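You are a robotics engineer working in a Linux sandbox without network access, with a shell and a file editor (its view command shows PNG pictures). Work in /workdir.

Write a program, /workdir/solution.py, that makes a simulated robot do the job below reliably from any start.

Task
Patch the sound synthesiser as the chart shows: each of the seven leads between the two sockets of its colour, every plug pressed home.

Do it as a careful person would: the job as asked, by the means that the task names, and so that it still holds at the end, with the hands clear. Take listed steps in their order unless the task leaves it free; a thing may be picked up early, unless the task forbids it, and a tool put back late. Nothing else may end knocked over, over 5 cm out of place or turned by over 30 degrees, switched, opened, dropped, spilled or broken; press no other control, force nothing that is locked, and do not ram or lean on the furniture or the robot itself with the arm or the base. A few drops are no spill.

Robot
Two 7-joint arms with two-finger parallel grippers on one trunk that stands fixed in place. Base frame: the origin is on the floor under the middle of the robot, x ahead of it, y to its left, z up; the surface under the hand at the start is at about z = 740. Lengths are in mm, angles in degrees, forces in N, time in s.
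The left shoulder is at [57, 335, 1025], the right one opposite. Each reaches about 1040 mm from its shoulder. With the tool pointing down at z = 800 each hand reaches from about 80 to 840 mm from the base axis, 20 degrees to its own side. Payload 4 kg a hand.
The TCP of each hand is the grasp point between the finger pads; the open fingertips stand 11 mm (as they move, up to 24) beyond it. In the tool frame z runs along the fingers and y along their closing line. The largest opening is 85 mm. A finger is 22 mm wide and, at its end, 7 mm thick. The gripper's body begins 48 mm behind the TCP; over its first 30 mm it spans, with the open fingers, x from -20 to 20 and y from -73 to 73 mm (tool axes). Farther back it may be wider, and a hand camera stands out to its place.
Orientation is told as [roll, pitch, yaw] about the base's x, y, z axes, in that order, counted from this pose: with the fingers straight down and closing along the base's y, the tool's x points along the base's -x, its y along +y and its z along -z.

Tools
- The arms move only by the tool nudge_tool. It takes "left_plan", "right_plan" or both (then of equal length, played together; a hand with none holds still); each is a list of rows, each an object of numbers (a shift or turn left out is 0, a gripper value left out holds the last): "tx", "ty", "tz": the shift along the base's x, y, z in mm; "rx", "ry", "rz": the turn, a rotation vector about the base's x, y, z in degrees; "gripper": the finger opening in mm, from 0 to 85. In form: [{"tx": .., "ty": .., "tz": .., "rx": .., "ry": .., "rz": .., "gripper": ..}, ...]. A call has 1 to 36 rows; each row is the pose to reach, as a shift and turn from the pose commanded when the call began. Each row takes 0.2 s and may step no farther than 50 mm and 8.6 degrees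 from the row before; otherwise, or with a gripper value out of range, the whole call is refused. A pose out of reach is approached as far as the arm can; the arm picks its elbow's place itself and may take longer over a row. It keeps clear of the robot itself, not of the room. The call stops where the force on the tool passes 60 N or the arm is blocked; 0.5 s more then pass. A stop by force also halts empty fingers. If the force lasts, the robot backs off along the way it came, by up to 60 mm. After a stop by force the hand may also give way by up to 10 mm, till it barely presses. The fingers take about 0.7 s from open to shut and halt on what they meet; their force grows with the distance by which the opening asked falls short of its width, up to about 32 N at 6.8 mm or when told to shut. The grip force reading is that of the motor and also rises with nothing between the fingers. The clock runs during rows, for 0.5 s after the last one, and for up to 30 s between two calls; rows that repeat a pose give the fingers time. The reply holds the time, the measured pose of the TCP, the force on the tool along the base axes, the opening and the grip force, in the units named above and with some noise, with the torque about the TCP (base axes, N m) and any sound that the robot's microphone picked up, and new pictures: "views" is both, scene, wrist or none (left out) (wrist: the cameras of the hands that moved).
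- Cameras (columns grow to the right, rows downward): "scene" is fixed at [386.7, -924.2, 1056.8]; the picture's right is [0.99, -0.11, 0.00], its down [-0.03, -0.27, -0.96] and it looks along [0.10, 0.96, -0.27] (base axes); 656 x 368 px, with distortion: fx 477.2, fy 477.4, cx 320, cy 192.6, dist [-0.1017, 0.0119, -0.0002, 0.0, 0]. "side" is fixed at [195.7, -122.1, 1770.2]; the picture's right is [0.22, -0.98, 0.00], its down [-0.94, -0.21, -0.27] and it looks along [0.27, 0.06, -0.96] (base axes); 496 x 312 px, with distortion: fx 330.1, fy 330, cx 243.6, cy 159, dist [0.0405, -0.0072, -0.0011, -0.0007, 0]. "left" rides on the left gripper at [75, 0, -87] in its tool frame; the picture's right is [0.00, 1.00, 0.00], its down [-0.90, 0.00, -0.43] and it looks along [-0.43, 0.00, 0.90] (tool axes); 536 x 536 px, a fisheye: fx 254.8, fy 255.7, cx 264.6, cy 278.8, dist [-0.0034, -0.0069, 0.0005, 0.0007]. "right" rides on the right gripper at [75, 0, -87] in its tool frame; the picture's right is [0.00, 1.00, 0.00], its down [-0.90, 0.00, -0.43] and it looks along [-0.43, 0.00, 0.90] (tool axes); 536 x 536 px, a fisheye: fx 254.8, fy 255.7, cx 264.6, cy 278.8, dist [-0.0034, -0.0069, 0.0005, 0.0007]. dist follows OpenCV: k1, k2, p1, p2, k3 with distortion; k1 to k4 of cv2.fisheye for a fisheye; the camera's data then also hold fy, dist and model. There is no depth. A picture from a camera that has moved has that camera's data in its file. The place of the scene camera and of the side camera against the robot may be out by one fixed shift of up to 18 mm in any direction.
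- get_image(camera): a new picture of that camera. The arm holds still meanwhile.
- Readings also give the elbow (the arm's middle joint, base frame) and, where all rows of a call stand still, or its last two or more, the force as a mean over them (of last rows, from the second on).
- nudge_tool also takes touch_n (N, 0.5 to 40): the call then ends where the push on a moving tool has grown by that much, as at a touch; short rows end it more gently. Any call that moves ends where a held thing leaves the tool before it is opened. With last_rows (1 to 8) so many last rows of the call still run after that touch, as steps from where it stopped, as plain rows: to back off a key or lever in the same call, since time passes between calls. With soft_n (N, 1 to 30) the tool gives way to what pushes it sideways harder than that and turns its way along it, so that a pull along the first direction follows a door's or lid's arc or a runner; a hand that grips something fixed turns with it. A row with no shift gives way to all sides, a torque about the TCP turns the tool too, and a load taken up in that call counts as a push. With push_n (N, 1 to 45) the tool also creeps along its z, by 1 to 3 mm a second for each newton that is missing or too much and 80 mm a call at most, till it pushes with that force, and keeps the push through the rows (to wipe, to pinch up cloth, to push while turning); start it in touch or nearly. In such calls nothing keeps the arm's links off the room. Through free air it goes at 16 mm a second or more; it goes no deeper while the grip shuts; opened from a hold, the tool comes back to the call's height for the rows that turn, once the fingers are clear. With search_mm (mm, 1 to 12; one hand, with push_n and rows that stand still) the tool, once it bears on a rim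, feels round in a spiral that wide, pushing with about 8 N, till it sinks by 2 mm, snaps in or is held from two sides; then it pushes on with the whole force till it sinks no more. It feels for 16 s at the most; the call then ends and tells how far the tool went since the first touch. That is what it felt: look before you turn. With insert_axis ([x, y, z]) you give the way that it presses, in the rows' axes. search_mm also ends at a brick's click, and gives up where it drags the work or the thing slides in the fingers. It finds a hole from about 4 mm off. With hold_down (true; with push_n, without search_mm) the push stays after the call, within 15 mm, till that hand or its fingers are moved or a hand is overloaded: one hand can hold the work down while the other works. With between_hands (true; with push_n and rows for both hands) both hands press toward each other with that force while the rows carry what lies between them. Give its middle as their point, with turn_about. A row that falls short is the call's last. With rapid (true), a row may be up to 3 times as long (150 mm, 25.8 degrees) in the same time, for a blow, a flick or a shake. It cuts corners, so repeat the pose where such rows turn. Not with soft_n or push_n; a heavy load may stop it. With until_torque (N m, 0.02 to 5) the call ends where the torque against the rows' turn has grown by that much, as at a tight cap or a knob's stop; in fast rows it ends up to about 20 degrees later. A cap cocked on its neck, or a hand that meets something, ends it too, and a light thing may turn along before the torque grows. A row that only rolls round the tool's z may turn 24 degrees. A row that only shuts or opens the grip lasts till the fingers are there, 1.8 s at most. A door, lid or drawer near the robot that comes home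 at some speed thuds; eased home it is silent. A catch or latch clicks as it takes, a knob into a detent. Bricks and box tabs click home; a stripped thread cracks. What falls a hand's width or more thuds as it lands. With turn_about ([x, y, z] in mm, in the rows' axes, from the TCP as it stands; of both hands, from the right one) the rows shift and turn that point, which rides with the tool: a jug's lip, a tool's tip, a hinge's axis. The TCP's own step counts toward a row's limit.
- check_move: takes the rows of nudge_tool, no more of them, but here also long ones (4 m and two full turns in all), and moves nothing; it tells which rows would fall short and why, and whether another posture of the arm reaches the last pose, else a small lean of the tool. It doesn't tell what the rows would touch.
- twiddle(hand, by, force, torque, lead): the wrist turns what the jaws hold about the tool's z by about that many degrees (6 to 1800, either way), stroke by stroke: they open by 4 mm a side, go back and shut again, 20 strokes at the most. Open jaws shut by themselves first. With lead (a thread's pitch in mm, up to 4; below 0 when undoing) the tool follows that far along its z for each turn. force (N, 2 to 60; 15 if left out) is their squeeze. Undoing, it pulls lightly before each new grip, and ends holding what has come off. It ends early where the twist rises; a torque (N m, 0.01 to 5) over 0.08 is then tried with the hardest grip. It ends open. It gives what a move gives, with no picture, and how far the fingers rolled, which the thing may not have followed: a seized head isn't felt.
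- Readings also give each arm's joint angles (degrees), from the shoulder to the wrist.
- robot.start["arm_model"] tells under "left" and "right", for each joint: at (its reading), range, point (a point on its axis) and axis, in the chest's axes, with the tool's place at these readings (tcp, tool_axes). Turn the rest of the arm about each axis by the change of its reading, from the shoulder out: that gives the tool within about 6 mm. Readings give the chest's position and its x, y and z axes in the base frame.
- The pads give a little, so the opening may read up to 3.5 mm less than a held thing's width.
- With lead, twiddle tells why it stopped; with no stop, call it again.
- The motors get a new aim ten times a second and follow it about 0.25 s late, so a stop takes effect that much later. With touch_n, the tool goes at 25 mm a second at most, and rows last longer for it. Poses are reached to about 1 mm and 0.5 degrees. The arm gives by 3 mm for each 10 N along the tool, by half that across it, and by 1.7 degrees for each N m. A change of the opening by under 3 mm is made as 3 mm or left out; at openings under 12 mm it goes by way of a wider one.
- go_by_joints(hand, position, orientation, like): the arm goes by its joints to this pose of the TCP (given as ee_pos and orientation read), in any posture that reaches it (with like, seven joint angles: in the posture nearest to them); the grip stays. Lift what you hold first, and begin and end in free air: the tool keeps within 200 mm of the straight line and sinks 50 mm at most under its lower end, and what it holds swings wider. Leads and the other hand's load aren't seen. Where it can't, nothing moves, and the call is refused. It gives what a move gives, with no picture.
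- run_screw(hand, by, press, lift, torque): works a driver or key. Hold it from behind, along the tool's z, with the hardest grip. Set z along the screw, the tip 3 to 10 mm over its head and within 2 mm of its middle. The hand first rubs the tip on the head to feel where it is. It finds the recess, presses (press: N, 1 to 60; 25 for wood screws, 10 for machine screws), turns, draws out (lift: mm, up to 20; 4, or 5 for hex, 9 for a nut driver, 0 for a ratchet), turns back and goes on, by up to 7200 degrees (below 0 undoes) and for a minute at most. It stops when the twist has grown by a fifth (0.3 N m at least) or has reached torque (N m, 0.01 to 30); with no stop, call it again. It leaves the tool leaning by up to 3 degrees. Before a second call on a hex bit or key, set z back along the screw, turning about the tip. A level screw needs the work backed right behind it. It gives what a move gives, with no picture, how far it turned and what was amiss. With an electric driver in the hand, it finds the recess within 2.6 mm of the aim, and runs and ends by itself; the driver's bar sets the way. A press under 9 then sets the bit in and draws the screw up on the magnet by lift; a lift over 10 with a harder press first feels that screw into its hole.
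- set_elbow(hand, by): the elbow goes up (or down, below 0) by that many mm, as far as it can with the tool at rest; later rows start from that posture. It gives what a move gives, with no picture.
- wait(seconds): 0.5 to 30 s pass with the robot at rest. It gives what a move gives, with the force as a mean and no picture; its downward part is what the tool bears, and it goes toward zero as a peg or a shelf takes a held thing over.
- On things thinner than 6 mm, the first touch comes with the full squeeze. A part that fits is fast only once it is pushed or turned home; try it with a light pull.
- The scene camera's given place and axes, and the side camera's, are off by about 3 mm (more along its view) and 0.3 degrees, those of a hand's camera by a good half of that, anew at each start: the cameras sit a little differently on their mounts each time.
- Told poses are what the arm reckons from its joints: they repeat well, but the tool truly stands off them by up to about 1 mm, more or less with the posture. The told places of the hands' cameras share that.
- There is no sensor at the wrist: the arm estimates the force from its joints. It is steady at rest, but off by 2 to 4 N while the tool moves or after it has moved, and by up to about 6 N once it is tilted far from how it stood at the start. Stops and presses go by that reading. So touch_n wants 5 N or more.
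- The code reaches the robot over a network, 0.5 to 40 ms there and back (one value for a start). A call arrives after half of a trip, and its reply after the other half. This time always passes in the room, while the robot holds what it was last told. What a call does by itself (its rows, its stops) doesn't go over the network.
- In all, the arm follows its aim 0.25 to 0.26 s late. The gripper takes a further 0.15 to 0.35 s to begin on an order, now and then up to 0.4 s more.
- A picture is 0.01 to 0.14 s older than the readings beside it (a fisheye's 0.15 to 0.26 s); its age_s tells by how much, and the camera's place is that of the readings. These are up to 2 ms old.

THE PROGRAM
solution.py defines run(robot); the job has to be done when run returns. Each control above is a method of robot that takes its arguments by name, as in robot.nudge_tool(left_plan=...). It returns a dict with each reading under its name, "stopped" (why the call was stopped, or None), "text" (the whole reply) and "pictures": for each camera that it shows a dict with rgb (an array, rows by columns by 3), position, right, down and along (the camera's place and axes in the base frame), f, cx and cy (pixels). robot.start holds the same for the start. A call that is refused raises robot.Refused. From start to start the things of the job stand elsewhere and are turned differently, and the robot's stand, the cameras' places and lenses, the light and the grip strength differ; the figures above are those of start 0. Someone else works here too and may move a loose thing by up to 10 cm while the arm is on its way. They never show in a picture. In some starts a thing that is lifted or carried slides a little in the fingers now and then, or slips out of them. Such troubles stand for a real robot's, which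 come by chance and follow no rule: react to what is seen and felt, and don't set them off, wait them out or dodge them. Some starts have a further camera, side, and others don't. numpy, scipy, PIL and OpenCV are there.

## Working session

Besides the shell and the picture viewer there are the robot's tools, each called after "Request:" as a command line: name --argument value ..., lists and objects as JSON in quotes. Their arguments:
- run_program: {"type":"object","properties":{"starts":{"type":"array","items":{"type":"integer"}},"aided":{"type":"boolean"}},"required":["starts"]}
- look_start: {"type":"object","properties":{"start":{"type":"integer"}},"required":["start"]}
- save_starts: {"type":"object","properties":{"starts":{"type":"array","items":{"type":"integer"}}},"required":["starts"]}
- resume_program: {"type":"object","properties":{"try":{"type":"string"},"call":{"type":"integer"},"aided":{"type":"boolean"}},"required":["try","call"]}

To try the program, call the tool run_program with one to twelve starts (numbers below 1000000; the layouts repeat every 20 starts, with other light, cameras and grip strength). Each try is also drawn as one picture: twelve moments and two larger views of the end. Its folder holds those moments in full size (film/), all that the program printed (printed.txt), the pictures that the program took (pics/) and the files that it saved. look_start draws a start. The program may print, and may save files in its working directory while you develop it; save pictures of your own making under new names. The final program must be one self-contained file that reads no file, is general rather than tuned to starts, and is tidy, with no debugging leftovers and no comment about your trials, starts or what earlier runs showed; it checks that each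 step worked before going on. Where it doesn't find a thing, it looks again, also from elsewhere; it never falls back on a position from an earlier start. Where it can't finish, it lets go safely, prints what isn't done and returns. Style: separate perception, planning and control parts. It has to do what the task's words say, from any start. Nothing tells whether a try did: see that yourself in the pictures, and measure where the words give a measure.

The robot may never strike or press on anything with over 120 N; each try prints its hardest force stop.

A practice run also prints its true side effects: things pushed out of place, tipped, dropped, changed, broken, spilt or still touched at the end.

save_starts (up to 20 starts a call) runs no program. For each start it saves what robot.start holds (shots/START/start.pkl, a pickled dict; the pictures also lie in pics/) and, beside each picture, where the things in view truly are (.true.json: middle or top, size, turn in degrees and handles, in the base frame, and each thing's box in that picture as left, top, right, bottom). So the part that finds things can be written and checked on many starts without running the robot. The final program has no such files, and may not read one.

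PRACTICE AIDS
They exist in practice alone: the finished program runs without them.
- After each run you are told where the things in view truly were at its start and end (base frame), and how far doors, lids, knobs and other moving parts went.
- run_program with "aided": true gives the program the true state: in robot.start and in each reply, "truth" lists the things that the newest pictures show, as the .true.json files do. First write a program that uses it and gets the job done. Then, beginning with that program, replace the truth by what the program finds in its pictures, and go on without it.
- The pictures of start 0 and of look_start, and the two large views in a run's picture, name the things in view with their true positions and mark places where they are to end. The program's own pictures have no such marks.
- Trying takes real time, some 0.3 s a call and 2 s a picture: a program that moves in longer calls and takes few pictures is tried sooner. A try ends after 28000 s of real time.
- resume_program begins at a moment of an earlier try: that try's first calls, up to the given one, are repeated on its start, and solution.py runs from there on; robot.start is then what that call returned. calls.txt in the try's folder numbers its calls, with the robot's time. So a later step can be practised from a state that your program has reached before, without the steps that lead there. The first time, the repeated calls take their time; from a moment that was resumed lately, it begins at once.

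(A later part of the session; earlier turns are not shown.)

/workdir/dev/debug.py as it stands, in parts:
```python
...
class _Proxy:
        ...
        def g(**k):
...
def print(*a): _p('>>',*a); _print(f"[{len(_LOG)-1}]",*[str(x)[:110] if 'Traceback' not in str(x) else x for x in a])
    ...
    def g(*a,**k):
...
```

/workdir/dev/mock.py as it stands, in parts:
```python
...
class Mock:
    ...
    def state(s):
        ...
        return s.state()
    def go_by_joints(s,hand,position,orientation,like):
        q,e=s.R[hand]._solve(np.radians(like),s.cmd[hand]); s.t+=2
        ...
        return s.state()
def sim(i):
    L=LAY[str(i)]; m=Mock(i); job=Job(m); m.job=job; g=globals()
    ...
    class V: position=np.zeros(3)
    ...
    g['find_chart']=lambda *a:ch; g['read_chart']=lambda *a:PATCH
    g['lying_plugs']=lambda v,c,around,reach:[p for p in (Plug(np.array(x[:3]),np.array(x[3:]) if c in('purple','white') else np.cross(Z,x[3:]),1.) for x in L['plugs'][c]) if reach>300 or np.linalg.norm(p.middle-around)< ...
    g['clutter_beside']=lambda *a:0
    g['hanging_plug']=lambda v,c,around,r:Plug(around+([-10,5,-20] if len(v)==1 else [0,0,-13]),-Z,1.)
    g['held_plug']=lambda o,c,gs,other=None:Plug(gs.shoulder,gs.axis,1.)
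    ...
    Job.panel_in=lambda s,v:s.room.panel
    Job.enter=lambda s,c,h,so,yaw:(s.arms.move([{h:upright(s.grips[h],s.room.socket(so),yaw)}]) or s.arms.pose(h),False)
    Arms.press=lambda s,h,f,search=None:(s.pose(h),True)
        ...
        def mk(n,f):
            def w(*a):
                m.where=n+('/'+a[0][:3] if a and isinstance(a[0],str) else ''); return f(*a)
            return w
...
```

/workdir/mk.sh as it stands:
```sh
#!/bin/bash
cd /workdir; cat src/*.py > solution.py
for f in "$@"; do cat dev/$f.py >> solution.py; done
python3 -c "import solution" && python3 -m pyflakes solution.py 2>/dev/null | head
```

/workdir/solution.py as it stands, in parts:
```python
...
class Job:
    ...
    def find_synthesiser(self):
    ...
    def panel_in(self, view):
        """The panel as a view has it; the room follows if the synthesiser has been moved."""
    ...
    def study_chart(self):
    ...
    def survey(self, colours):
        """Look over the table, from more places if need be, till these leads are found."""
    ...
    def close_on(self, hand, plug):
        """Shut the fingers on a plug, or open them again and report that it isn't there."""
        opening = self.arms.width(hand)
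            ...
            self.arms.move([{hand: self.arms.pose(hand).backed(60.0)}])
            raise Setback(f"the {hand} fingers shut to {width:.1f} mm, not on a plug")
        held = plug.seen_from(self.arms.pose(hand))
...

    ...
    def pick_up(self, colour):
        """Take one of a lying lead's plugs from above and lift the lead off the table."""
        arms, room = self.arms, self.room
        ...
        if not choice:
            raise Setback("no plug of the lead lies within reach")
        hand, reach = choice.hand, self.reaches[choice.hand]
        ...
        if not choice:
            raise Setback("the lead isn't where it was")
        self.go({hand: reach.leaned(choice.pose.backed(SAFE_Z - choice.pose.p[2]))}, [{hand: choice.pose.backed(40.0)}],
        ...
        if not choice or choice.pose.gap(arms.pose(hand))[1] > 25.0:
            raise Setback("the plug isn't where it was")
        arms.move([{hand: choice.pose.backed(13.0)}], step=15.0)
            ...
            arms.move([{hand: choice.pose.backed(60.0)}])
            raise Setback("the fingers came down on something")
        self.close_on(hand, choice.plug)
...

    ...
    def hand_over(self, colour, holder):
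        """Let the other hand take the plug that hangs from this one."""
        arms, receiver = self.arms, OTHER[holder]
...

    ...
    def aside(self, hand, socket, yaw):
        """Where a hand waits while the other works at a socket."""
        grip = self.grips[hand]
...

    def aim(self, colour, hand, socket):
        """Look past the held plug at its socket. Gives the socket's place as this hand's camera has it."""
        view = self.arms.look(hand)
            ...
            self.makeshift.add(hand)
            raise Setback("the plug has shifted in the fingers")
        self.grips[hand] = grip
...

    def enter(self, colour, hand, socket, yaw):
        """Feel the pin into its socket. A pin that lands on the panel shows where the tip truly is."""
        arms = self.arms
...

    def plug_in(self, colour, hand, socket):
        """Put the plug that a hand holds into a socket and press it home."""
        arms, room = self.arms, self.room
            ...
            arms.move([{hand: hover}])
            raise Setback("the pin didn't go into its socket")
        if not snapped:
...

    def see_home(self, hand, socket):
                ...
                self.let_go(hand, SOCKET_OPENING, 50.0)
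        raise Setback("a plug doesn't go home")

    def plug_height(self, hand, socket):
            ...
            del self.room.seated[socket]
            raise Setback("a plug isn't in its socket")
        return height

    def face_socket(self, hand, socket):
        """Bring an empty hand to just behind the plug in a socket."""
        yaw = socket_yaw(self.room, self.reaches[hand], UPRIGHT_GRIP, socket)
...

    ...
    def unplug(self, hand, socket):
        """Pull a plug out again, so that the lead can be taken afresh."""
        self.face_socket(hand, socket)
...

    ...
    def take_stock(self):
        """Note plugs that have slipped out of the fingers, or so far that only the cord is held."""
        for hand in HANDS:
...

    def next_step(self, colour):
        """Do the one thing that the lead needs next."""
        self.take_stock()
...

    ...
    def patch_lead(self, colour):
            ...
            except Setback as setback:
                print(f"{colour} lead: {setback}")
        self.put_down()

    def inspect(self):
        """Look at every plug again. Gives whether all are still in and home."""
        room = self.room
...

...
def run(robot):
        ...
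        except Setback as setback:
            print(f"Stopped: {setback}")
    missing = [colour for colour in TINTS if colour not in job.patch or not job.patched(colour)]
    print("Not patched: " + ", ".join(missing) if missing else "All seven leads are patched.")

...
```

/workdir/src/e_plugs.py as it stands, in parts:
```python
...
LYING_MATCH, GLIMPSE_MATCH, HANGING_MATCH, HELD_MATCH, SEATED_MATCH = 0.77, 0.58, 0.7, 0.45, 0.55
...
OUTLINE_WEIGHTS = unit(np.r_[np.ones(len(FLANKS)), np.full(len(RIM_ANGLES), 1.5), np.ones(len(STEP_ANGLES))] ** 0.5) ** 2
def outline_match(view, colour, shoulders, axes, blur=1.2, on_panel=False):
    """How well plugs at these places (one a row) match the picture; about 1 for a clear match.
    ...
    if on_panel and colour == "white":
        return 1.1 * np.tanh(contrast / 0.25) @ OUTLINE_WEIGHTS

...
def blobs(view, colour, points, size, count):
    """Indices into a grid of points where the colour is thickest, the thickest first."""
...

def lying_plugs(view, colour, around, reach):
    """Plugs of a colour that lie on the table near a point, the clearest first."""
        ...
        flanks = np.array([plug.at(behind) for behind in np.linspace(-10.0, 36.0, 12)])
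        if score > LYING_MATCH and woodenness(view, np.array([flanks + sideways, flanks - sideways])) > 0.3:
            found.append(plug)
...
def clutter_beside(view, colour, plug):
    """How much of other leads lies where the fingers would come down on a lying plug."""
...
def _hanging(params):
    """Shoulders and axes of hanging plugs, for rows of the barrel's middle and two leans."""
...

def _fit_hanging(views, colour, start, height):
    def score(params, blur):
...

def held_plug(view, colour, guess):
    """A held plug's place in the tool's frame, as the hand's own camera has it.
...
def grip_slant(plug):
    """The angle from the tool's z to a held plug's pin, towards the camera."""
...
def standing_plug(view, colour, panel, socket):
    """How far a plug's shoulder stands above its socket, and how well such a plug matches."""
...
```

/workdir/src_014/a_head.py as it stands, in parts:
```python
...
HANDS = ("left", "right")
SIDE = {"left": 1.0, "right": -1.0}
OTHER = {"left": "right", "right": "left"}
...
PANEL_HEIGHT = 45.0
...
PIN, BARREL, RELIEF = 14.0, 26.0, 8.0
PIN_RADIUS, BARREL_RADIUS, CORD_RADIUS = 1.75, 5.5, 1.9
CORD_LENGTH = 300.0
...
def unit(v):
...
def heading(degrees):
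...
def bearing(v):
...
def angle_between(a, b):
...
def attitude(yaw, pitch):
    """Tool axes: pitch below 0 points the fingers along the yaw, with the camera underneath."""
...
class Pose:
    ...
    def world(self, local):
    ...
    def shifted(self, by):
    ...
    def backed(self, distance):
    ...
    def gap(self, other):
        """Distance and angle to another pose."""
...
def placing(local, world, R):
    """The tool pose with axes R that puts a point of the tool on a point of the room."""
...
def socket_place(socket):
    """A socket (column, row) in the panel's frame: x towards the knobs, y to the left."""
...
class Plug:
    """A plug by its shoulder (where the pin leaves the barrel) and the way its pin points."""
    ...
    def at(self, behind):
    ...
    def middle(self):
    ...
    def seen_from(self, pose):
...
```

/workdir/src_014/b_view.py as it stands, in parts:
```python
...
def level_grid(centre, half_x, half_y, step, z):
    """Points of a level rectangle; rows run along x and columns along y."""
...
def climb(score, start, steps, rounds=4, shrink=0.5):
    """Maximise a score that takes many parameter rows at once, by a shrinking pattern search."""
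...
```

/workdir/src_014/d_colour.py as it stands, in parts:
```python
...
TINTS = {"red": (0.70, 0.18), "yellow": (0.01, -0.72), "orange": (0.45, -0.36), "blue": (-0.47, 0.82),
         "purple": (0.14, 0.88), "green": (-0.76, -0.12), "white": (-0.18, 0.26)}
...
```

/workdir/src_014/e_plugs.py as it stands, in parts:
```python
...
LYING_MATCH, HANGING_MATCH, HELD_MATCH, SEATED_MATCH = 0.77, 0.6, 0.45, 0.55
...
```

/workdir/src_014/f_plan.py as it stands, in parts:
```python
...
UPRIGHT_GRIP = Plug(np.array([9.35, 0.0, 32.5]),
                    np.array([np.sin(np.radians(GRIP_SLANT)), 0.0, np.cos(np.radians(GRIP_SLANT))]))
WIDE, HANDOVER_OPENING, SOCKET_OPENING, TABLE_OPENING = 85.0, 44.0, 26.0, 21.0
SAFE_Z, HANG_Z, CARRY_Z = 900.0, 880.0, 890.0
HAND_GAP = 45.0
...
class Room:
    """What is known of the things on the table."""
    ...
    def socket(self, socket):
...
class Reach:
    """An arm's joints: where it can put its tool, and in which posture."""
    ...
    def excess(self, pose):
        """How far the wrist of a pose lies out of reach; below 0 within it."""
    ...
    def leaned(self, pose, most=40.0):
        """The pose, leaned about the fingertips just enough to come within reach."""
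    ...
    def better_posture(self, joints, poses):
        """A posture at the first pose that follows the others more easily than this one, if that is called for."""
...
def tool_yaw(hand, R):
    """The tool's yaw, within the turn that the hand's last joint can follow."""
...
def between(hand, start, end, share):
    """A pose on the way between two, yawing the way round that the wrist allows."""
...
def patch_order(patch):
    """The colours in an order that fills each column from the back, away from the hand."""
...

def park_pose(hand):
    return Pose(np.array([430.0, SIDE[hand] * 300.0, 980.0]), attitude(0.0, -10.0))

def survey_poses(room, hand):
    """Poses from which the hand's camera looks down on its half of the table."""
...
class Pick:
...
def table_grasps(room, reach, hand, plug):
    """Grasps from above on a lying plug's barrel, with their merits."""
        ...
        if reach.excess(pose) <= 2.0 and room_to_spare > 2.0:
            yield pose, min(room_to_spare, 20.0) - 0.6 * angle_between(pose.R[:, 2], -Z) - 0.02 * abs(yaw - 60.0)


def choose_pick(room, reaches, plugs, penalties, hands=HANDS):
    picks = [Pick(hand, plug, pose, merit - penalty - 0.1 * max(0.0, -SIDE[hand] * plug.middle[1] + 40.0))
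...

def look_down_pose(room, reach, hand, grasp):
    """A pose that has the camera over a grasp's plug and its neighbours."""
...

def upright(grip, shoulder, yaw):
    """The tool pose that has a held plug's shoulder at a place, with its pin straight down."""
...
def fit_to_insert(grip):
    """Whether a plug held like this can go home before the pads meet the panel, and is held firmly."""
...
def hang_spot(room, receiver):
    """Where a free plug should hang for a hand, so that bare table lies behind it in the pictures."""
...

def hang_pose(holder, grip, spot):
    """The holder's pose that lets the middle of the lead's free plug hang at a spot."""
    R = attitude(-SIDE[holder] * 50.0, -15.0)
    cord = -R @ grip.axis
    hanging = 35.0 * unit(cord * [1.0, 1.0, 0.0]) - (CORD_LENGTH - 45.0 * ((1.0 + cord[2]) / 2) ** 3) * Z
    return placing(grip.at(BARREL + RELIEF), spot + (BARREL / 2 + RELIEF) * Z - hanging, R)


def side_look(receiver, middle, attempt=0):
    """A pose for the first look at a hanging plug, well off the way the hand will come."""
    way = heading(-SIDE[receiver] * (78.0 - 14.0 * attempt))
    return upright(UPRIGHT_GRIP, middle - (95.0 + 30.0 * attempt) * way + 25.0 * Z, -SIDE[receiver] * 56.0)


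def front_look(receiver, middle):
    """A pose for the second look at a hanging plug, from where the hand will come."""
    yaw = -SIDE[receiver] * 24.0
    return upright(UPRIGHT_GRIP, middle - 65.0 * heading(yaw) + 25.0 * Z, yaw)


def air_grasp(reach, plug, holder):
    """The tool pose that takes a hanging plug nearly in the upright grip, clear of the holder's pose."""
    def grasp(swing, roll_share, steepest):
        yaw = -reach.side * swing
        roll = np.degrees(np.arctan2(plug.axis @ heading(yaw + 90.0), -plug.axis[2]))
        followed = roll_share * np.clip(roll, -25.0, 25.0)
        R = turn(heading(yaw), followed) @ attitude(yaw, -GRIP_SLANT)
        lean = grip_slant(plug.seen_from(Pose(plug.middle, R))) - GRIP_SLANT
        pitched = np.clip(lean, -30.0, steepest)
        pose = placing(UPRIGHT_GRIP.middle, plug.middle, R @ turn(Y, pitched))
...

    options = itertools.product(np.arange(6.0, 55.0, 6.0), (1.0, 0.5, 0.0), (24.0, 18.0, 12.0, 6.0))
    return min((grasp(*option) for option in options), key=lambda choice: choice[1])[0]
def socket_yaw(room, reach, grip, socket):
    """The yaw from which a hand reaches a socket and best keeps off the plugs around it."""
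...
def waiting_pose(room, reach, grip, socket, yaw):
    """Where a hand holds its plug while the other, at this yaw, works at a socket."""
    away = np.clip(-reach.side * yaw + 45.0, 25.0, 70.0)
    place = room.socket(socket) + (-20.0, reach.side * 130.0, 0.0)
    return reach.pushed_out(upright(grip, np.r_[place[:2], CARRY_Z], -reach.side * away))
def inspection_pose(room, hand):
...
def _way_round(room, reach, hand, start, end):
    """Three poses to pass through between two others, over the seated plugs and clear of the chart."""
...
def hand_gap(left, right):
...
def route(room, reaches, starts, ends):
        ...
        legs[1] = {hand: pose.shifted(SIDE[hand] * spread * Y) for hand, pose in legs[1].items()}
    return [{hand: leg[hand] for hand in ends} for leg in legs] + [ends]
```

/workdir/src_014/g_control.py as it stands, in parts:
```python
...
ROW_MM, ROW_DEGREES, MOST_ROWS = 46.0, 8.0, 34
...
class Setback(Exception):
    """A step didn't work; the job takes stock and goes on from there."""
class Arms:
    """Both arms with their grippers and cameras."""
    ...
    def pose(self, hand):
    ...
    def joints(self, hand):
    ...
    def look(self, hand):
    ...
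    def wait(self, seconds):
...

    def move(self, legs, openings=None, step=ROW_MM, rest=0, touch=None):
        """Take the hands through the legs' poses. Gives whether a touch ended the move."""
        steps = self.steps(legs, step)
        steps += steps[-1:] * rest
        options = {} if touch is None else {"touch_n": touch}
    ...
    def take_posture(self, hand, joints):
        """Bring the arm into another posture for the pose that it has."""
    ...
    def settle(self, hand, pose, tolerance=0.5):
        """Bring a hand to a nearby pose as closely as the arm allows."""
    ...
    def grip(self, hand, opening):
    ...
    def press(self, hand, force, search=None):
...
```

```bash
cd /workdir; python3 - <<'E'
def sub(p,old,new,cnt=1):
    s=open(p).read(); assert s.count(old)>=1,(p,old); open(p,'w').write(s.replace(old,new) if cnt==0 else s.replace(old,new,cnt))
def block(p,a,b,new):
    s=open(p).read(); i=s.index(a); j=s.index(b,i+1) if b else len(s); open(p,'w').write(s[:i]+new+s[j:])
p='src/e_plugs.py'
sub(p,"1.1 * np.tanh(contrast / 0.25) @ OUTLINE_WEIGHTS","1.5 * (contrast / (contrast + 0.4)) @ OUTLINE_WEIGHTS")
sub(p,'''def lying_plugs(view, colour, around, reach):''','''def lying_plugs(view, colour, around, reach, least=LYING_MATCH):''')
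sub(p,"if score > LYING_MATCH and","if score > least and")
block(p,'def _fit_hanging(','def held_plug(','''def _fit_hanging(views, colour, start, doubt):
    def score(params, blur):
        return np.mean([outline_match(view, colour, *_hanging(params), blur) for view in views], axis=0) - doubt(params)

    leans = np.array([(0, 0, 0, a, b) for a in range(-45, 46, 9) for b in range(-45, 46, 9)], float)
    best = np.array(start, float)
    for _ in range(2):
        trials = np.vstack([best, best * [1, 1, 1, 0, 0] + leans])
        best, _ = climb(lambda params: score(params, 2.2), trials[np.argmax(score(trials, 2.2))], [3.0, 3.0, 3.0, 6.0, 6.0], rounds=2)
    best, value = climb(lambda params: score(params, 1.2), best, [1.0, 1.0, 1.0, 2.5, 2.5], rounds=3)
    shoulders, axes = _hanging(best[None])
    return Plug(shoulders[0], axes[0], value)


def hanging_plug(views, colour, spot):
    """The plug that hangs near a spot, as all these views have it; None if there is none.

    A single view tells little of the depth, so there the expected height counts for much.
    """
    alone = len(views) == 1

    def doubt(params):
        off = params[:, :3] - spot
        stray = 1e-4 * np.maximum(np.hypot(off[:, 0], off[:, 1]) - 60.0, 0.0) ** 2 + 2e-4 * np.maximum(np.abs(off[:, 2]) - 30.0, 0.0) ** 2
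        return stray + (1.0 if alone else 0.01) * (2e-5 * (params[:, 3:] ** 2).sum(axis=1) + 4e-4 * off[:, 2] ** 2)

    view, step = views[-1], 2.0
    sight = unit(spot - view.position)
    across = unit(np.cross(sight, Z))
    flat = level_grid((0.0, 0.0), 120.0, 90.0, step, 0.0)
    screen = spot + flat[..., :1] * across + flat[..., 1:2] * np.cross(across, sight)
    offsets = np.array([(depth, rise, lean) for depth in np.arange(-100.0, 101.0, 4.0)
                        for rise in (-9, -6, -3, 0, 3, 6) for lean in range(-36, 37, 12)], float)
    starts = []
    for index in blobs(view, colour, screen, BARREL_RADIUS / step, 16):
        middles = screen[index] + offsets[:, :1] * unit(screen[index] - view.position) + offsets[:, 1:2] * Z
        trials = np.c_[middles, offsets[:, 2:] * across[:2]]
        trials = trials[doubt(trials) <= max(doubt(trials).min(), 0.25)]
        values = np.mean([outline_match(v, colour, *_hanging(trials), 2.0) for v in views], axis=0) - doubt(trials)
        starts.append((values.max(), trials[np.argmax(values)]))
    starts.sort(key=lambda start: -start[0])
    best = max((_fit_hanging(views, colour, start, doubt) for _, start in starts[:3]), key=lambda plug: plug.score, default=None)
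    return best if best and best.score > (GLIMPSE_MATCH if alone else HANGING_MATCH) else None


def swing(views, colour, plug):
    """How far a plug that hangs about there has moved between two pictures from one place."""
    shifts = np.array(list(itertools.product(np.arange(-12.0, 12.1, 1.0), np.arange(-6.0, 6.1, 1.0))))
    sight = unit(plug.middle - views[0].position)
    across = unit(np.cross(sight, Z))
    plane = np.array([across, np.cross(across, sight)])
    places = []
    for view in views:
        def score(params):
            return outline_match(view, colour, plug.shoulder + params @ plane, np.tile(plug.axis, (len(params), 1)))

        values = score(shifts)
        weights = np.exp((values - values.max()) / 0.03)
        places.append(weights @ shifts / weights.sum())
    return float(np.linalg.norm(places[0] - places[1]))


''')

p='src/f_plan.py'
sub(p,"SAFE_Z, HANG_Z, CARRY_Z = 900.0, 880.0, 890.0","SAFE_Z, HANG_Z, CARRY_Z, LIFT_Z = 900.0, 875.0, 885.0, 1170.0")
sub(p,'''            yield pose, min(room_to_spare, 20.0) - 0.6 * angle_between(pose.R[:, 2], -Z) - 0.02 * abs(yaw - 60.0)''',
'''            backwards = plug.axis @ pose.R[:, 0] < 0.0
            yield pose, (min(room_to_spare, 20.0) - 0.6 * angle_between(pose.R[:, 2], -Z) - 0.02 * abs(yaw - 60.0)
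                         - 20.0 * backwards)''')
block(p,'def hang_pose(','def air_grasp(','''def hang_pose(holder, grip, spot):
    """The holder's pose that lets the middle of the lead's free plug hang at a spot."""
    R = attitude(-SIDE[holder] * 50.0, -15.0)
    cord = -R @ grip.axis
    hanging = 35.0 * unit(cord * [1.0, 1.0, 0.0]) - (CORD_LENGTH + 5.0 - 45.0 * ((1.0 + cord[2]) / 2) ** 3) * Z
    return placing(grip.at(BARREL + RELIEF), spot + (BARREL / 2 + RELIEF) * Z - hanging, R)


def release_pose(hand, grip, spot):
    """Where a hand lets go of a plug that is to hang at a spot: the cord nearly straight, for it keeps its bends."""
    R = attitude(-SIDE[hand] * 45.0, -float(np.clip(grip_slant(grip), 10.0, 58.0)))
    cord = -R @ grip.axis
    slack = 22.0 + 50.0 * ((1.0 - cord[2]) / 2)
    return placing(grip.middle, spot - 35.0 * cord * [1.0, 1.0, 0.0] + slack * Z, R)


def side_look(receiver, middle, attempt):
    """A pose for the first look at a hanging plug, well off the way the hand will come."""
    way = heading(-SIDE[receiver] * (78.0 - 7.0 * attempt))
    return upright(UPRIGHT_GRIP, middle - (100.0 + 15.0 * attempt) * way + (38.0 + 20.0 * attempt) * Z, -SIDE[receiver] * 58.0)


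def front_look(receiver, middle, attempt):
    """A pose for the second look at a hanging plug, from where the hand will come."""
    yaw = -SIDE[receiver] * (24.0 - 8.0 * attempt)
    return upright(UPRIGHT_GRIP, middle - (72.0 + 10.0 * attempt) * heading(yaw) + (32.0 + 15.0 * attempt) * Z, yaw)


''')
sub(p,"options = itertools.product(np.arange(6.0, 55.0, 6.0), (1.0, 0.5, 0.0), (24.0, 18.0, 12.0, 6.0))","options = itertools.product(np.arange(-6.0, 61.0, 6.0), (1.0, 0.5, 0.0), (16.0, 11.0, 6.0))")
sub(p,"place = room.socket(socket) + (-20.0, reach.side * 130.0, 0.0)","place = room.socket(socket) + (-10.0, reach.side * 185.0, 0.0)")
sub(p,'''    return [{hand: leg[hand] for hand in ends} for leg in legs] + [ends]
''','''    return [{hand: leg[hand] for hand in ends} for leg in legs] + [ends]


def keep_stretched(steps, grips):
    """Steps of both hands, spread sideways so that the cord between them doesn't slacken and hook on a gripper."""
    def chord(poses):
        left, right = (poses[hand].world(grips[hand].at(BARREL + RELIEF + 25.0)) for hand in HANDS)
        return left - right

    least = min(205.0, np.linalg.norm(chord(steps[0])), np.linalg.norm(chord(steps[-1])))
    spread = []
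    for poses in steps:
        x, y, z = chord(poses)
        half = max(np.sqrt(max(least ** 2 - x ** 2 - z ** 2, 0.0)) - y, 0.0) / 2 if np.linalg.norm((x, y, z)) < least - 0.5 else 0.0
        spread.append({hand: pose.shifted(SIDE[hand] * half * Y) for hand, pose in poses.items()})
    return spread


def eased(steps, ramp=6):
    """Steps along the same way that gather and lose speed over about one swing of a hanging lead."""
    places = np.convolve(np.ones(len(steps) - 1), np.ones(ramp) / ramp).cumsum() if len(steps) > 1 else [0.0]
    indices = [min(int(place), max(len(steps) - 2, 0)) for place in places]
    return [{hand: between(hand, pose, steps[min(k + 1, len(steps) - 1)][hand], place - k) for hand, pose in steps[k].items()}
            for k, place in zip(indices, places)]
''')

p='src/g_control.py'
sub(p,'''    def move(self, legs, openings=None, step=ROW_MM, rest=0, touch=None):
        """Take the hands through the legs' poses. Gives whether a touch ended the move."""
        steps = self.steps(legs, step)
''','''    def move(self, legs, openings=None, step=ROW_MM, rest=0, touch=None, gently=False):
        """Take the hands through the legs' poses. Gives whether a touch ended the move."""
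        steps = self.steps(legs, step)
        if gently:
            steps = eased([{hand: self.pose(hand) for hand in steps[0]}] + steps)
''')
E
grep -n "grips\[" src/h_job.py | wc -l
```

```text
18
```

```bash
cd /workdir; cat > dev/ed.py <<'E'
def sub(p,old,new,cnt=1):
    p='/workdir/src/'+p; s=open(p).read(); assert s.count(old)>=1,(p,old); open(p,'w').write(s.replace(old,new) if cnt==0 else s.replace(old,new,cnt))
def block(p,a,b,new):
    p='/workdir/src/'+p; s=open(p).read(); i=s.index(a); j=s.index(b,i+1) if b else len(s); open(p,'w').write(s[:i]+new+s[j:])
E
python3 - <<'E'
exec(open('dev/ed.py').read())
p='f_plan.py'
block(p,'def route(','def eased(','''def _stretched(legs, grips):
    """The legs, spread sideways so that a cord between the hands doesn't slacken and hook on a gripper."""
    def chord(poses):
        left, right = (poses[hand].world(grips[hand].at(BARREL + RELIEF + 25.0)) for hand in HANDS)
        return left - right

    def spread(poses):
        x, y, z = chord(poses)
        lacking = np.sqrt(least ** 2 - x ** 2 - z ** 2) - y if np.linalg.norm((x, y, z)) < least - 1.0 else 0.0
        return {hand: pose.shifted(SIDE[hand] * lacking / 2 * Y) for hand, pose in poses.items()}

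    least = min(205.0, max(np.linalg.norm(chord(legs[0])), np.linalg.norm(chord(legs[-1]))))
    return legs[:1] + [spread(poses) for poses in legs[1:-1]] + legs[-1:]


def route(room, reaches, starts, ends, grips):
    """Legs that take the hands to their ends, clear of the room and of each other."""
    def passing(shares):
        return [{hand: between(hand, a[hand], b[hand], share) for hand in HANDS} for a, b in (legs[:2], legs[1:]) for share in shares]

    ways = {hand: _way_round(room, reaches[hand], hand, starts[hand], ends[hand]) if hand in ends else (starts[hand],) * 3
            for hand in HANDS}
    legs = [{hand: ways[hand][k] for hand in HANDS} for k in range(3)]
    wanted = min(60.0, hand_gap(**legs[0]) - 2.0, hand_gap(**legs[2]) - 2.0)
    if min(hand_gap(**poses) for poses in passing((0.25, 0.5, 0.75, 1.0))) < wanted:
        spread = max(0.0, 215.0 - (legs[1]["left"].p[1] - legs[1]["right"].p[1])) / len(ends)
        legs[1] = {hand: pose.shifted(SIDE[hand] * spread * Y * (hand in ends)) for hand, pose in legs[1].items()}
    if len(grips) == len(ends) == 2:
        legs = _stretched(legs[:1] + passing((0.3, 0.65, 1.0)), grips)
    return [{hand: leg[hand] for hand in ends} for leg in legs] + [ends]


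''')
E
cat > src/h_job.py <<'E'


# ======================================================================================
# The job
# ======================================================================================

MOST_STEPS, ROUNDS = 16, 3
HOME_HEIGHT = 2.5
ENTERED = 5.0
STILL = 0.7


class Job:
    """Takes stock of hands and sockets, and does the next thing that a lead needs."""

    def __init__(self, robot):
        self.arms, self.room = Arms(robot), Room()
        chest = np.array(robot.start["chest position"], float)
        self.reaches = {hand: Reach(hand, robot.start["arm_model"][hand], chest) for hand in HANDS}
        self.patch, self.colour = {}, None
        self.grips = {}  # the plug in each holding hand, in the tool's frame; the older grip first
        self.makeshift = set()  # hands whose grip won't do for a socket

    def go(self, ends, then=(), **options):
        """Take the hands to their ends through free air, in postures that can follow the way."""
        arms = self.arms
        legs = route(self.room, self.reaches, arms.poses(), ends, self.grips) + list(then)
        steps = arms.steps(legs)[len(arms.steps(legs[:1])) - 1:]
        for hand in ends:
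            posture = self.reaches[hand].better_posture(arms.joints(hand), [step[hand] for step in steps])
            if posture is not None:
                arms.move(legs[:1])
                arms.take_posture(hand, posture)
        arms.move(legs, **options)

    # ---- Looking round ----

E
sed -n '/    def find_synthesiser/,/    # ---- Taking plugs ----/p' src_014/h_job.py >> src/h_job.py
cat >> src/h_job.py <<'E'

    def close_on(self, hand, plug):
        """Shut the fingers on a plug, or open them again and report that it isn't there."""
        opening = self.arms.width(hand)
        width = self.arms.grip(hand, 0.0)
        if not on_barrel(width):
            self.arms.grip(hand, opening)
            self.arms.move([{hand: self.arms.pose(hand).backed(70.0)}])
            raise Setback(f"the {hand} fingers shut to {width:.1f} mm, not on a plug")
        held = plug.seen_from(self.arms.pose(hand))
        self.grips[hand] = Plug(held.shoulder * [1.0, 0.0, 1.0], unit(held.axis * [1.0, 0.0, 1.0]))

    def forget_grip(self, hand):
        del self.grips[hand]
        self.makeshift.discard(hand)

    def let_go(self, hand, opening, back):
        self.arms.grip(hand, opening)
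        self.forget_grip(hand)
        self.arms.move([{hand: self.arms.pose(hand).backed(back)}], step=25.0, rest=1)

    def pick_up(self):
        """Take one of a lying lead's plugs from above and lift the lead off the table."""
        arms, room, colour = self.arms, self.room, self.colour
        if not room.lying.get(colour):
            self.survey([colour])
        plugs = room.lying.pop(colour)
        choice = choose_pick(room, self.reaches, plugs, [0.0] * len(plugs))
        if not choice:
            raise Setback("no plug of the lead lies within reach")
        hand, reach = choice.hand, self.reaches[choice.hand]
        self.go({hand: look_down_pose(room, reach, hand, choice.pose), OTHER[hand]: park_pose(OTHER[hand], choice.pose)},
                openings={hand: WIDE}, rest=1)
        view = arms.look(hand)
        plugs = lying_plugs(view, colour, choice.plug.middle, 170.0)[:2]
        choice = choose_pick(room, self.reaches, plugs, [200.0 * clutter_beside(view, colour, plug) for plug in plugs], [hand])
        if not choice:
            raise Setback("the lead isn't where it was")
        self.go({hand: reach.leaned(choice.pose.backed(SAFE_Z - choice.pose.p[2]))}, [{hand: choice.pose.backed(40.0)}],
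                openings={hand: TABLE_OPENING}, rest=1)
        plugs = lying_plugs(arms.look(hand), colour, choice.plug.middle, 16.0, GLIMPSE_MATCH)[:1]
        choice = choose_pick(room, self.reaches, plugs, [0.0], [hand], arms.pose(hand))
        if not choice:
            raise Setback("the plug isn't where it was")
        arms.move([{hand: choice.pose.backed(13.0)}], step=15.0)
        arms.move([{hand: choice.pose}], step=3.0, touch=9.0)
        if arms.pose(hand).p[2] > choice.pose.p[2] + 4.0:
            arms.move([{hand: choice.pose.backed(60.0)}])
            raise Setback("the fingers came down on something")
        self.close_on(hand, choice.plug)
        arms.move([{hand: pose} for pose in lifting_poses(room, reach, choice.pose)], step=34.0)

    def present(self, holder):
        """Let the lead hang from one hand; the other lets go of any plug. Gives where the free plug should hang."""
        receiver = OTHER[holder]
        spot = hang_spot(self.room, receiver)
        ends = {holder: hang_pose(holder, self.grips[holder], spot)}
        if receiver in self.grips:
            self.go({**ends, receiver: release_pose(receiver, self.grips[receiver], spot)})
            self.let_go(receiver, WIDE, 60.0)
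        self.go({**ends, receiver: side_look(receiver, spot, 0)}, openings={receiver: WIDE}, rest=8, gently=True)
        return spot

    def watch(self, hand, spot):
        """A view of the plug that hangs near a spot, taken once it has stopped swinging, and that plug."""
        misses = 0
        for _ in range(12):
            earlier = self.arms.look(hand)
            self.arms.wait(0.5)
            view = self.arms.look(hand)
            plug = hanging_plug([view], self.colour, spot)
            if plug and swing([earlier, view], self.colour, plug) < STILL:
                break
            misses += plug is None
            if misses == 2:
                break
            self.arms.wait(2.0)
        return view, plug

    def find_hanging(self, hand, spot):
        """The hanging plug, from a look at its side and one from the front; None if it isn't found."""
        for attempt in range(3):
            if attempt:
                self.arms.move([{hand: front_look(hand, spot, 4)}, {hand: side_look(hand, spot, attempt)}], rest=1)
            aside, plug = self.watch(hand, spot)
            if plug:
                self.arms.move([{hand: front_look(hand, plug.middle, attempt)}], rest=1)
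                plug = hanging_plug([aside, self.arms.look(hand)], self.colour, spot)
            if plug:
                return plug
        return None

    def hand_over(self, holder):
        """Let the other hand take the plug that hangs from this one."""
        arms, receiver = self.arms, OTHER[holder]
        plug = self.find_hanging(receiver, self.present(holder))
        if not plug:
            self.put_down()
            raise Setback("no plug was found hanging from the lead")
        grasp = air_grasp(self.reaches[receiver], plug, arms.pose(holder))
        arms.move([{receiver: grasp.backed(55.0)}, {receiver: grasp}], openings={receiver: HANDOVER_OPENING}, step=18.0)
        self.close_on(receiver, plug)

    def put_down(self):
        """Let go of the lead: on the table beside the synthesiser, unless it is plugged in at one end."""
        for hand in list(self.grips)[::-1]:
            if len(self.grips) == 1 and not self.filled():
                above, *down = laying_poses(self.room, self.reaches[hand], self.grips[hand])
                self.go({hand: above, OTHER[hand]: park_pose(OTHER[hand])}, [{hand: pose} for pose in down])
            self.let_go(hand, HANDOVER_OPENING, 80.0)

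    # ---- At the sockets ----

    def aside(self, hand, socket, yaw):
        """Where a hand waits while the other works at a socket."""
        if hand in self.grips:
            return {hand: waiting_pose(self.room, self.reaches[hand], self.grips[hand], socket, yaw)}
        return {hand: park_pose(hand)}

    def aim(self, hand, socket):
        """Look past the held plug at its socket. Gives the socket's place as this hand's camera has it."""
        view = self.arms.look(hand)
        panel = self.panel_in(view)
        grip = held_plug(view, self.colour, self.grips[hand])
        if grip.score < HELD_MATCH or not fit_to_insert(grip):
            self.makeshift.add(hand)
            raise Setback("the plug has shifted in the fingers")
        self.grips[hand] = grip
        return panel.world(socket_place(socket))

    def enter(self, hand, socket, yaw):
        """Feel the pin into its socket. A pin that lands on the panel shows where the tip truly is."""
        arms = self.arms
        for attempts_left in (3, 2, 1, 0):
            mouth = self.aim(hand, socket)
            grip = self.grips[hand]
            level = upright(grip, mouth + PIN * Z, yaw)
            arms.settle(hand, level.shifted(4.0 * Z))
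            arms.move([{hand: arms.pose(hand).shifted(-15.3 * Z)}], step=1.7, touch=10.0)
            tool = arms.pose(hand)
            depth = level.p[2] - tool.p[2]
            if depth > ENTERED:
                return True
            if attempts_left:
                self.grips[hand] = moved_along_sight(grip, arms.mounts[hand], tool, depth)
                arms.move([{hand: tool.shifted(7.0 * Z)}], rest=1)
        return tool.p[2] - arms.press(hand, 18.0, search=5.0)[0].p[2] > ENTERED

    def plug_in(self, hand, socket):
        """Put the plug that a hand holds into a socket and press it home."""
        arms, room = self.arms, self.room
        yaw = socket_yaw(room, self.reaches[hand], self.grips[hand], socket)
        hover = upright(self.grips[hand], room.socket(socket) + (PIN + 7.0) * Z, yaw)
        self.go({hand: hover, **self.aside(OTHER[hand], socket, yaw)}, rest=1)
        if not self.enter(hand, socket, yaw):
            self.makeshift.add(hand)
            arms.move([{hand: hover}])
            raise Setback("the pin didn't go into its socket")
        room.seated[socket] = self.colour
        snapped = arms.press(hand, 22.0)[1]
        self.let_go(hand, SOCKET_OPENING, 50.0)
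        self.see_home(hand, socket, snapped)

    def see_home(self, hand, socket, pressed):
        """From just behind a socket: check that its plug is home, or take it afresh and press it again."""
        for force in (23.0, 26.0, 30.0, None):
            height = self.plug_height(hand, socket)
            if height < HOME_HEIGHT and pressed:
                return
            if force:
                self.take_standing(hand, socket, height)
                self.arms.press(hand, force)
                self.let_go(hand, SOCKET_OPENING, 50.0)
                pressed = True
        raise Setback("a plug doesn't go home")

    def plug_height(self, hand, socket):
        view = self.arms.look(hand)
        height, match = standing_plug(view, self.room.seated[socket], self.panel_in(view), socket)
        if match < SEATED_MATCH:
            del self.room.seated[socket]
            raise Setback("a plug isn't in its socket")
        return height

    def face_socket(self, hand, socket):
        """Bring an empty hand to just behind the plug in a socket."""
        yaw = socket_yaw(self.room, self.reaches[hand], UPRIGHT_GRIP, socket)
        grasp = upright(UPRIGHT_GRIP, self.room.socket(socket), yaw)
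        self.go({hand: grasp.backed(100.0), **self.aside(OTHER[hand], socket, yaw)}, [{hand: grasp.backed(50.0)}],
                openings={hand: SOCKET_OPENING}, rest=1)

    def take_standing(self, hand, socket, height):
        plug = Plug(self.room.socket(socket) + height * Z, -Z)
        grasp = upright(UPRIGHT_GRIP, plug.shoulder, tool_yaw(hand, self.arms.pose(hand).R))
        self.arms.move([{hand: grasp.backed(20.0)}], step=15.0)
        self.arms.move([{hand: grasp}], step=4.0, touch=12.0)
        self.close_on(hand, plug)

    def unplug(self, hand, socket):
        """Pull a plug out again, so that the lead can be taken afresh."""
        self.face_socket(hand, socket)
        self.take_standing(hand, socket, self.plug_height(hand, socket))
        del self.room.seated[socket]
        pose = self.arms.pose(hand)
        self.arms.move([{hand: pose.shifted(30.0 * Z)}], step=8.0)
        way = [pose.shifted(80.0 * Z)] if len(self.grips) == 2 else lifting_poses(self.room, self.reaches[hand], pose)
        self.arms.move([{hand: pose} for pose in way], step=25.0)

    # ---- Lead by lead ----

    def take_stock(self):
        """Note plugs that have slipped out of the fingers, or so far that only the cord is held."""
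        for hand in list(self.grips):
            if self.arms.width(hand) < 2.0:
                self.forget_grip(hand)
            elif not on_barrel(self.arms.width(hand)):
                self.makeshift.add(hand)

    def sockets(self):
        """The lead's socket for each hand."""
        return dict(zip(HANDS, sorted(self.patch[self.colour])))

    def filled(self):
        """The hands whose socket has the lead's plug in it."""
        return [hand for hand, socket in self.sockets().items() if socket in self.room.seated]

    def next_step(self):
        """Do the one thing that the lead needs next."""
        self.take_stock()
        sockets, filled, holders = self.sockets(), self.filled(), list(self.grips)
        ready = [hand for hand in holders if hand not in self.makeshift and fit_to_insert(self.grips[hand])]
        if len(ready) + len(filled) == 2:
            self.plug_in(ready[0], sockets[ready[0]])
        elif filled:
            self.unplug(OTHER[holders[0]] if holders else filled[0], sockets[filled[0]])
        elif holders:
            self.hand_over((ready or holders)[0])
        else:
            self.pick_up()

    def patched(self, colour):
        return all(socket in self.room.seated for socket in self.patch[colour])

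    def patch_lead(self, colour):
        self.colour = colour
        for _ in range(MOST_STEPS):
            if self.patched(colour):
                return
            try:
                self.next_step()
            except Setback as setback:
                print(f"{colour} lead: {setback}")
        self.take_stock()
        self.put_down()

    def inspect(self):
        """Look at every plug again. Gives whether all are still in and home."""
        room = self.room
        self.go({hand: inspection_pose(room, hand) for hand in HANDS}, openings=dict.fromkeys(HANDS, WIDE), rest=1)
        views = [(view, self.panel_in(view)) for view in map(self.arms.look, HANDS)]
        all_home = True
        for socket, colour in list(room.seated.items()):
            height, match = max((standing_plug(view, colour, panel, socket) for view, panel in views), key=lambda fit: fit[1])
            if match < SEATED_MATCH or height >= HOME_HEIGHT:
                hand = "left" if socket_place(socket)[1] > 0 else "right"
                try:
                    self.face_socket(hand, socket)
                    self.see_home(hand, socket, True)
                except Setback as setback:
                    print(f"{colour} lead: {setback}")
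                    all_home = False
        return all_home

    def do(self):
        self.find_synthesiser()
        self.study_chart()
        self.survey(list(self.patch))
        for _ in range(ROUNDS):
            for colour in patch_order(self.patch):
                self.patch_lead(colour)
            if self.inspect() and all(map(self.patched, self.patch)):
                return

    def finish(self):
        if self.room.panel:
            self.take_stock()
            self.put_down()
            self.go({hand: park_pose(hand) for hand in HANDS})


def run(robot):
    job = Job(robot)
    for stage in (job.do, job.finish):
        try:
            stage()
        except Setback as setback:
            print(f"Stopped: {setback}")
    missing = [colour for colour in TINTS if colour not in job.patch or not job.patched(colour)]
    print("Not patched: " + ", ".join(missing) if missing else "All seven leads are patched.")
E
python3 - <<'E'
exec(open('dev/ed.py').read())
p='f_plan.py'
block(p,'def park_pose(','def survey_poses(','''def park_pose(hand, busy=None):
    """Where an idle hand waits, well to its own side of the pose at which the other is busy."""
    out = max(300.0, SIDE[hand] * busy.p[1] + 280.0) if busy else 300.0
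    return Pose(np.array([430.0, SIDE[hand] * out, 980.0]), attitude(0.0, -10.0))


''')
block(p,'def choose_pick(','def look_down_pose(','''def choose_pick(room, reaches, plugs, penalties, hands=HANDS, turned_like=None):
    """The best grasp on any of these plugs; None if there is none."""
    picks = [Pick(hand, plug, pose, merit - penalty - 0.1 * max(0.0, -SIDE[hand] * plug.middle[1] + 40.0))
             for plug, penalty in zip(plugs, penalties) for hand in hands
             for pose, merit in table_grasps(room, reaches[hand], hand, plug)
             if turned_like is None or pose.gap(turned_like)[1] < 25.0]
    return max(picks, key=lambda choice: choice.merit, default=None)


''')
sub(p,'def upright(','''def lifting_poses(room, reach, start):
    """Poses that lift a lead straight up till it hangs free, drawing in where the arm's reach ends."""
    poses = []
    for z in (start.p[2] + 110.0, 1010.0, LIFT_Z):
        pose = Pose(np.r_[start.p[:2], z], start.R)
        while reach.excess(reach.leaned(pose, 24.0)) > 0.0 and pose.p[0] > 450.0:
            pose = pose.shifted(-10.0 * X)
        poses.append(reach.leaned(pose))
    return poses


def laying_poses(room, reach, grip):
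    """Poses that lay a hanging lead out straight on the table, beside the synthesiser's front corner."""
    yaw = bearing(room.panel.R[:, 0])
    near, far = (room.panel.world((x, reach.side * 265.0, -PANEL_HEIGHT)) for x in (-110.0, 70.0))
    return [reach.leaned(placing(grip.middle, place, attitude(yaw, 0.0)))
            for place in (far + 400.0 * Z, far + 330.0 * Z, (near + far) / 2 + 230.0 * Z, near + 30.0 * Z)]


def on_barrel(width):
    """Whether fingers that shut to this width have a plug's barrel between them."""
    return 9.5 < width < 12.8


def moved_along_sight(grip, camera, tool, depth):
    """A held plug, moved along the camera's line of sight so far that its tip is that much higher."""
    sight = unit(grip.tip - camera)
    return Plug(grip.shoulder + sight * np.clip(depth / (tool.R @ sight)[2], -10.0, 10.0), grip.axis)


def upright(''')
E
python3 - <<'E'
s=open('/workdir/dev/mock.py').read()
s=s.replace("lambda v,c,around,reach:[p for","lambda v,c,around,reach,least=0:[p for")
s=s.replace("g['hanging_plug']=lambda v,c,around,r:Plug(around+([-10,5,-20] if len(v)==1 else [0,0,-13]),-Z,1.)","g['hanging_plug']=lambda v,c,around:Plug(around+([-5,5,-16] if len(v)==1 else [0,0,-13]),-Z,1.); g['swing']=lambda *a:0.")
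s=s.replace("Job.enter=lambda s,c,h,so,yaw:(s.arms.move([{h:upright(s.grips[h],s.room.socket(so),yaw)}]) or s.arms.pose(h),False)","Job.enter=lambda s,h,so,yaw:s.arms.move([{h:upright(s.grips[h],s.room.socket(so),yaw)}]) or True")
s=s.replace("m.where=n+('/'+a[0][:3] if a and isinstance(a[0],str) else '')","m.where=n+'/'+(job.colour or '')[:3]")
s=s.replace("    def go_by_joints(","    def wait(s,seconds):\n        s.t+=seconds; return s.state()\n    def go_by_joints(")
s=s.replace("for p in (Plug(np.array(x[:3]),np.array(x[3:]) if c in('purple','white') else np.cross(Z,x[3:]),1.) for x in L['plugs'][c])","for p in lay(L,c)")
s=s.replace("def sim(i):","""def lay(L,c):
    for x in L['plugs'][c]:
        if c in('purple','white'): yield Plug(np.array(x[:3]),np.array(x[3:]),1.); continue
        a=np.cross(Z,x[3:]); centre=np.array(x[:3])-10*np.array(x[3:]); y=L['plugs'][c][0][1]-L['panel'][1]
        if abs(y)>130 and a[1]*y>0: a=-a
        yield Plug(centre+10*a,a,1.)
def sim(i):""")
open('/workdir/dev/mock.py','w').write(s)
E
./mk.sh; (timeout 550 python3 dev/mock.py 0 1 2 3 4 > /tmp/m1.txt 2>&1 & timeout 550 python3 dev/mock.py 7 12 15 18 19 > /tmp/m2.txt 2>&1; wait); cut -c1-250 /tmp/m1.txt /tmp/m2.txt
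```

```text
0 t 360 calls 183 seated 14 gap 75 hand_over/pur gbj hand_over/red:l:3 hand_over/ora:l:3 hand_over/pur:l:3
yellow lead: the right hand fell short by 20 mm and 4 degrees
blue lead: the right hand fell short by 20 mm and 4 degrees
1 t 367 calls 185 seated 14 gap 70 plug_in/gre gbj survey/:l:16 hand_over/yel:r:8 hand_over/ora:l:3 hand_over/pur:l:3 pick_up/whi:r:23
     hand_over/yel right short 0.04 [ 373. -100.  980.] [-58.  22. -98. 142. 119.  12.  80.]
     hand_over/blu right short 0.04 [ 373. -100.  980.] [-58.  22. -98. 142. 120.  12.  79.]
     hand_over/whi right short 0.04 [ 371. -102.  982.] [ -61.   22. -100.  142.  117.   12.   82.]
2 t 369 calls 185 seated 14 gap -12 hand_over/yel gbj study_chart/:l:224 study_chart/:r:12 hand_over/red:l:0 hand_over/ora:l:0 hand_over/pur:l:0 hand_over/gre:l:0
3 t 383 calls 188 seated 14 gap 60 study_chart/ gbj hand_over/red:l:7 hand_over/red:l:3 plug_in/yel:l:21 hand_over/pur:l:1 hand_over/gre:l:3 hand_over/whi:r:0 plug_in/whi:r:4
     hand_over/yel right short 0.03 [391.   8. 933.] [ -4.  61. -87. 145. 134.  78.  68.]
     hand_over/ora right short 0.03 [391.   8. 933.] [ -4.  61. -87. 145. 134.  78.  68.]
     hand_over/blu right short 0.03 [391.   8. 933.] [ -4.  61. -87. 145. 134.  78.  68.]
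     hand_over/whi right short 0.03 [391.   8. 933.] [ -4.  61. -87. 145. 134.  78.  68.]
4 t 375 calls 187 seated 14 gap 75 hand_over/blu gbj study_chart/:r:13 hand_over/red:l:10 hand_over/red:l:1 hand_over/yel:r:4 hand_over/ora:l:1 hand_over/ora:l:1 hand_over/pur:l:5 hand_over/gre:l:3
7 t 376 calls 188 seated 14 gap 75 hand_over/whi gbj study_chart/:l:108 study_chart/:r:18 plug_in/red:l:5 hand_over/yel:r:2 hand_over/ora:l:2 hand_over/pur:l:3 hand_over/gre:l:2 hand_over/gre:r:15 hand_over/whi:r:2
12 t 392 calls 194 seated 14 gap 70 plug_in/blu gbj study_chart/:l:11 study_chart/:r:11 hand_over/yel:r:6 hand_over/blu:r:0 plug_in/blu:r:2 plug_in/blu:l:6 hand_over/pur:l:4 pick_up/gre:l:7 hand_over/gre:l:4 plug_in/gre:r:3 pick_up/whi:l:8 hand_over/
15 t 380 calls 190 seated 14 gap 75 hand_over/whi gbj study_chart/:r:20 plug_in/red:l:4 hand_over/yel:r:1 hand_over/ora:l:3 hand_over/blu:r:1 hand_over/gre:l:9 hand_over/whi:r:2 hand_over/whi:r:1 plug_in/whi:r:5
18 t 365 calls 184 seated 14 gap 70 plug_in/pur gbj study_chart/:r:99 hand_over/red:l:2 plug_in/yel:l:17 hand_over/pur:l:1 hand_over/gre:l:1
yellow lead: the right hand fell short by 25 mm and 5 degrees
blue lead: the right hand fell short by 25 mm and 5 degrees
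white lead: the right hand fell short by 25 mm and 5 degrees
19 t 379 calls 190 seated 14 gap 39 plug_in/pur gbj study_chart/:r:93 hand_over/red:l:6 hand_over/yel:r:0 hand_over/ora:l:7 hand_over/blu:r:0 hand_over/pur:l:6 pick_up/whi:l:26 hand_over/whi:r:0 plug_in/whi:r:1
     hand_over/yel right short 0.04 [425. -49. 929.] [-23.  59. -87. 144. 134.  60.  78.]
     hand_over/blu right short 0.04 [425. -49. 929.] [-23.  59. -87. 144. 134.  60.  78.]
     hand_over/whi right short 0.04 [425. -50. 929.] [-23.  59. -87. 144. 134.  60.  78.]
```

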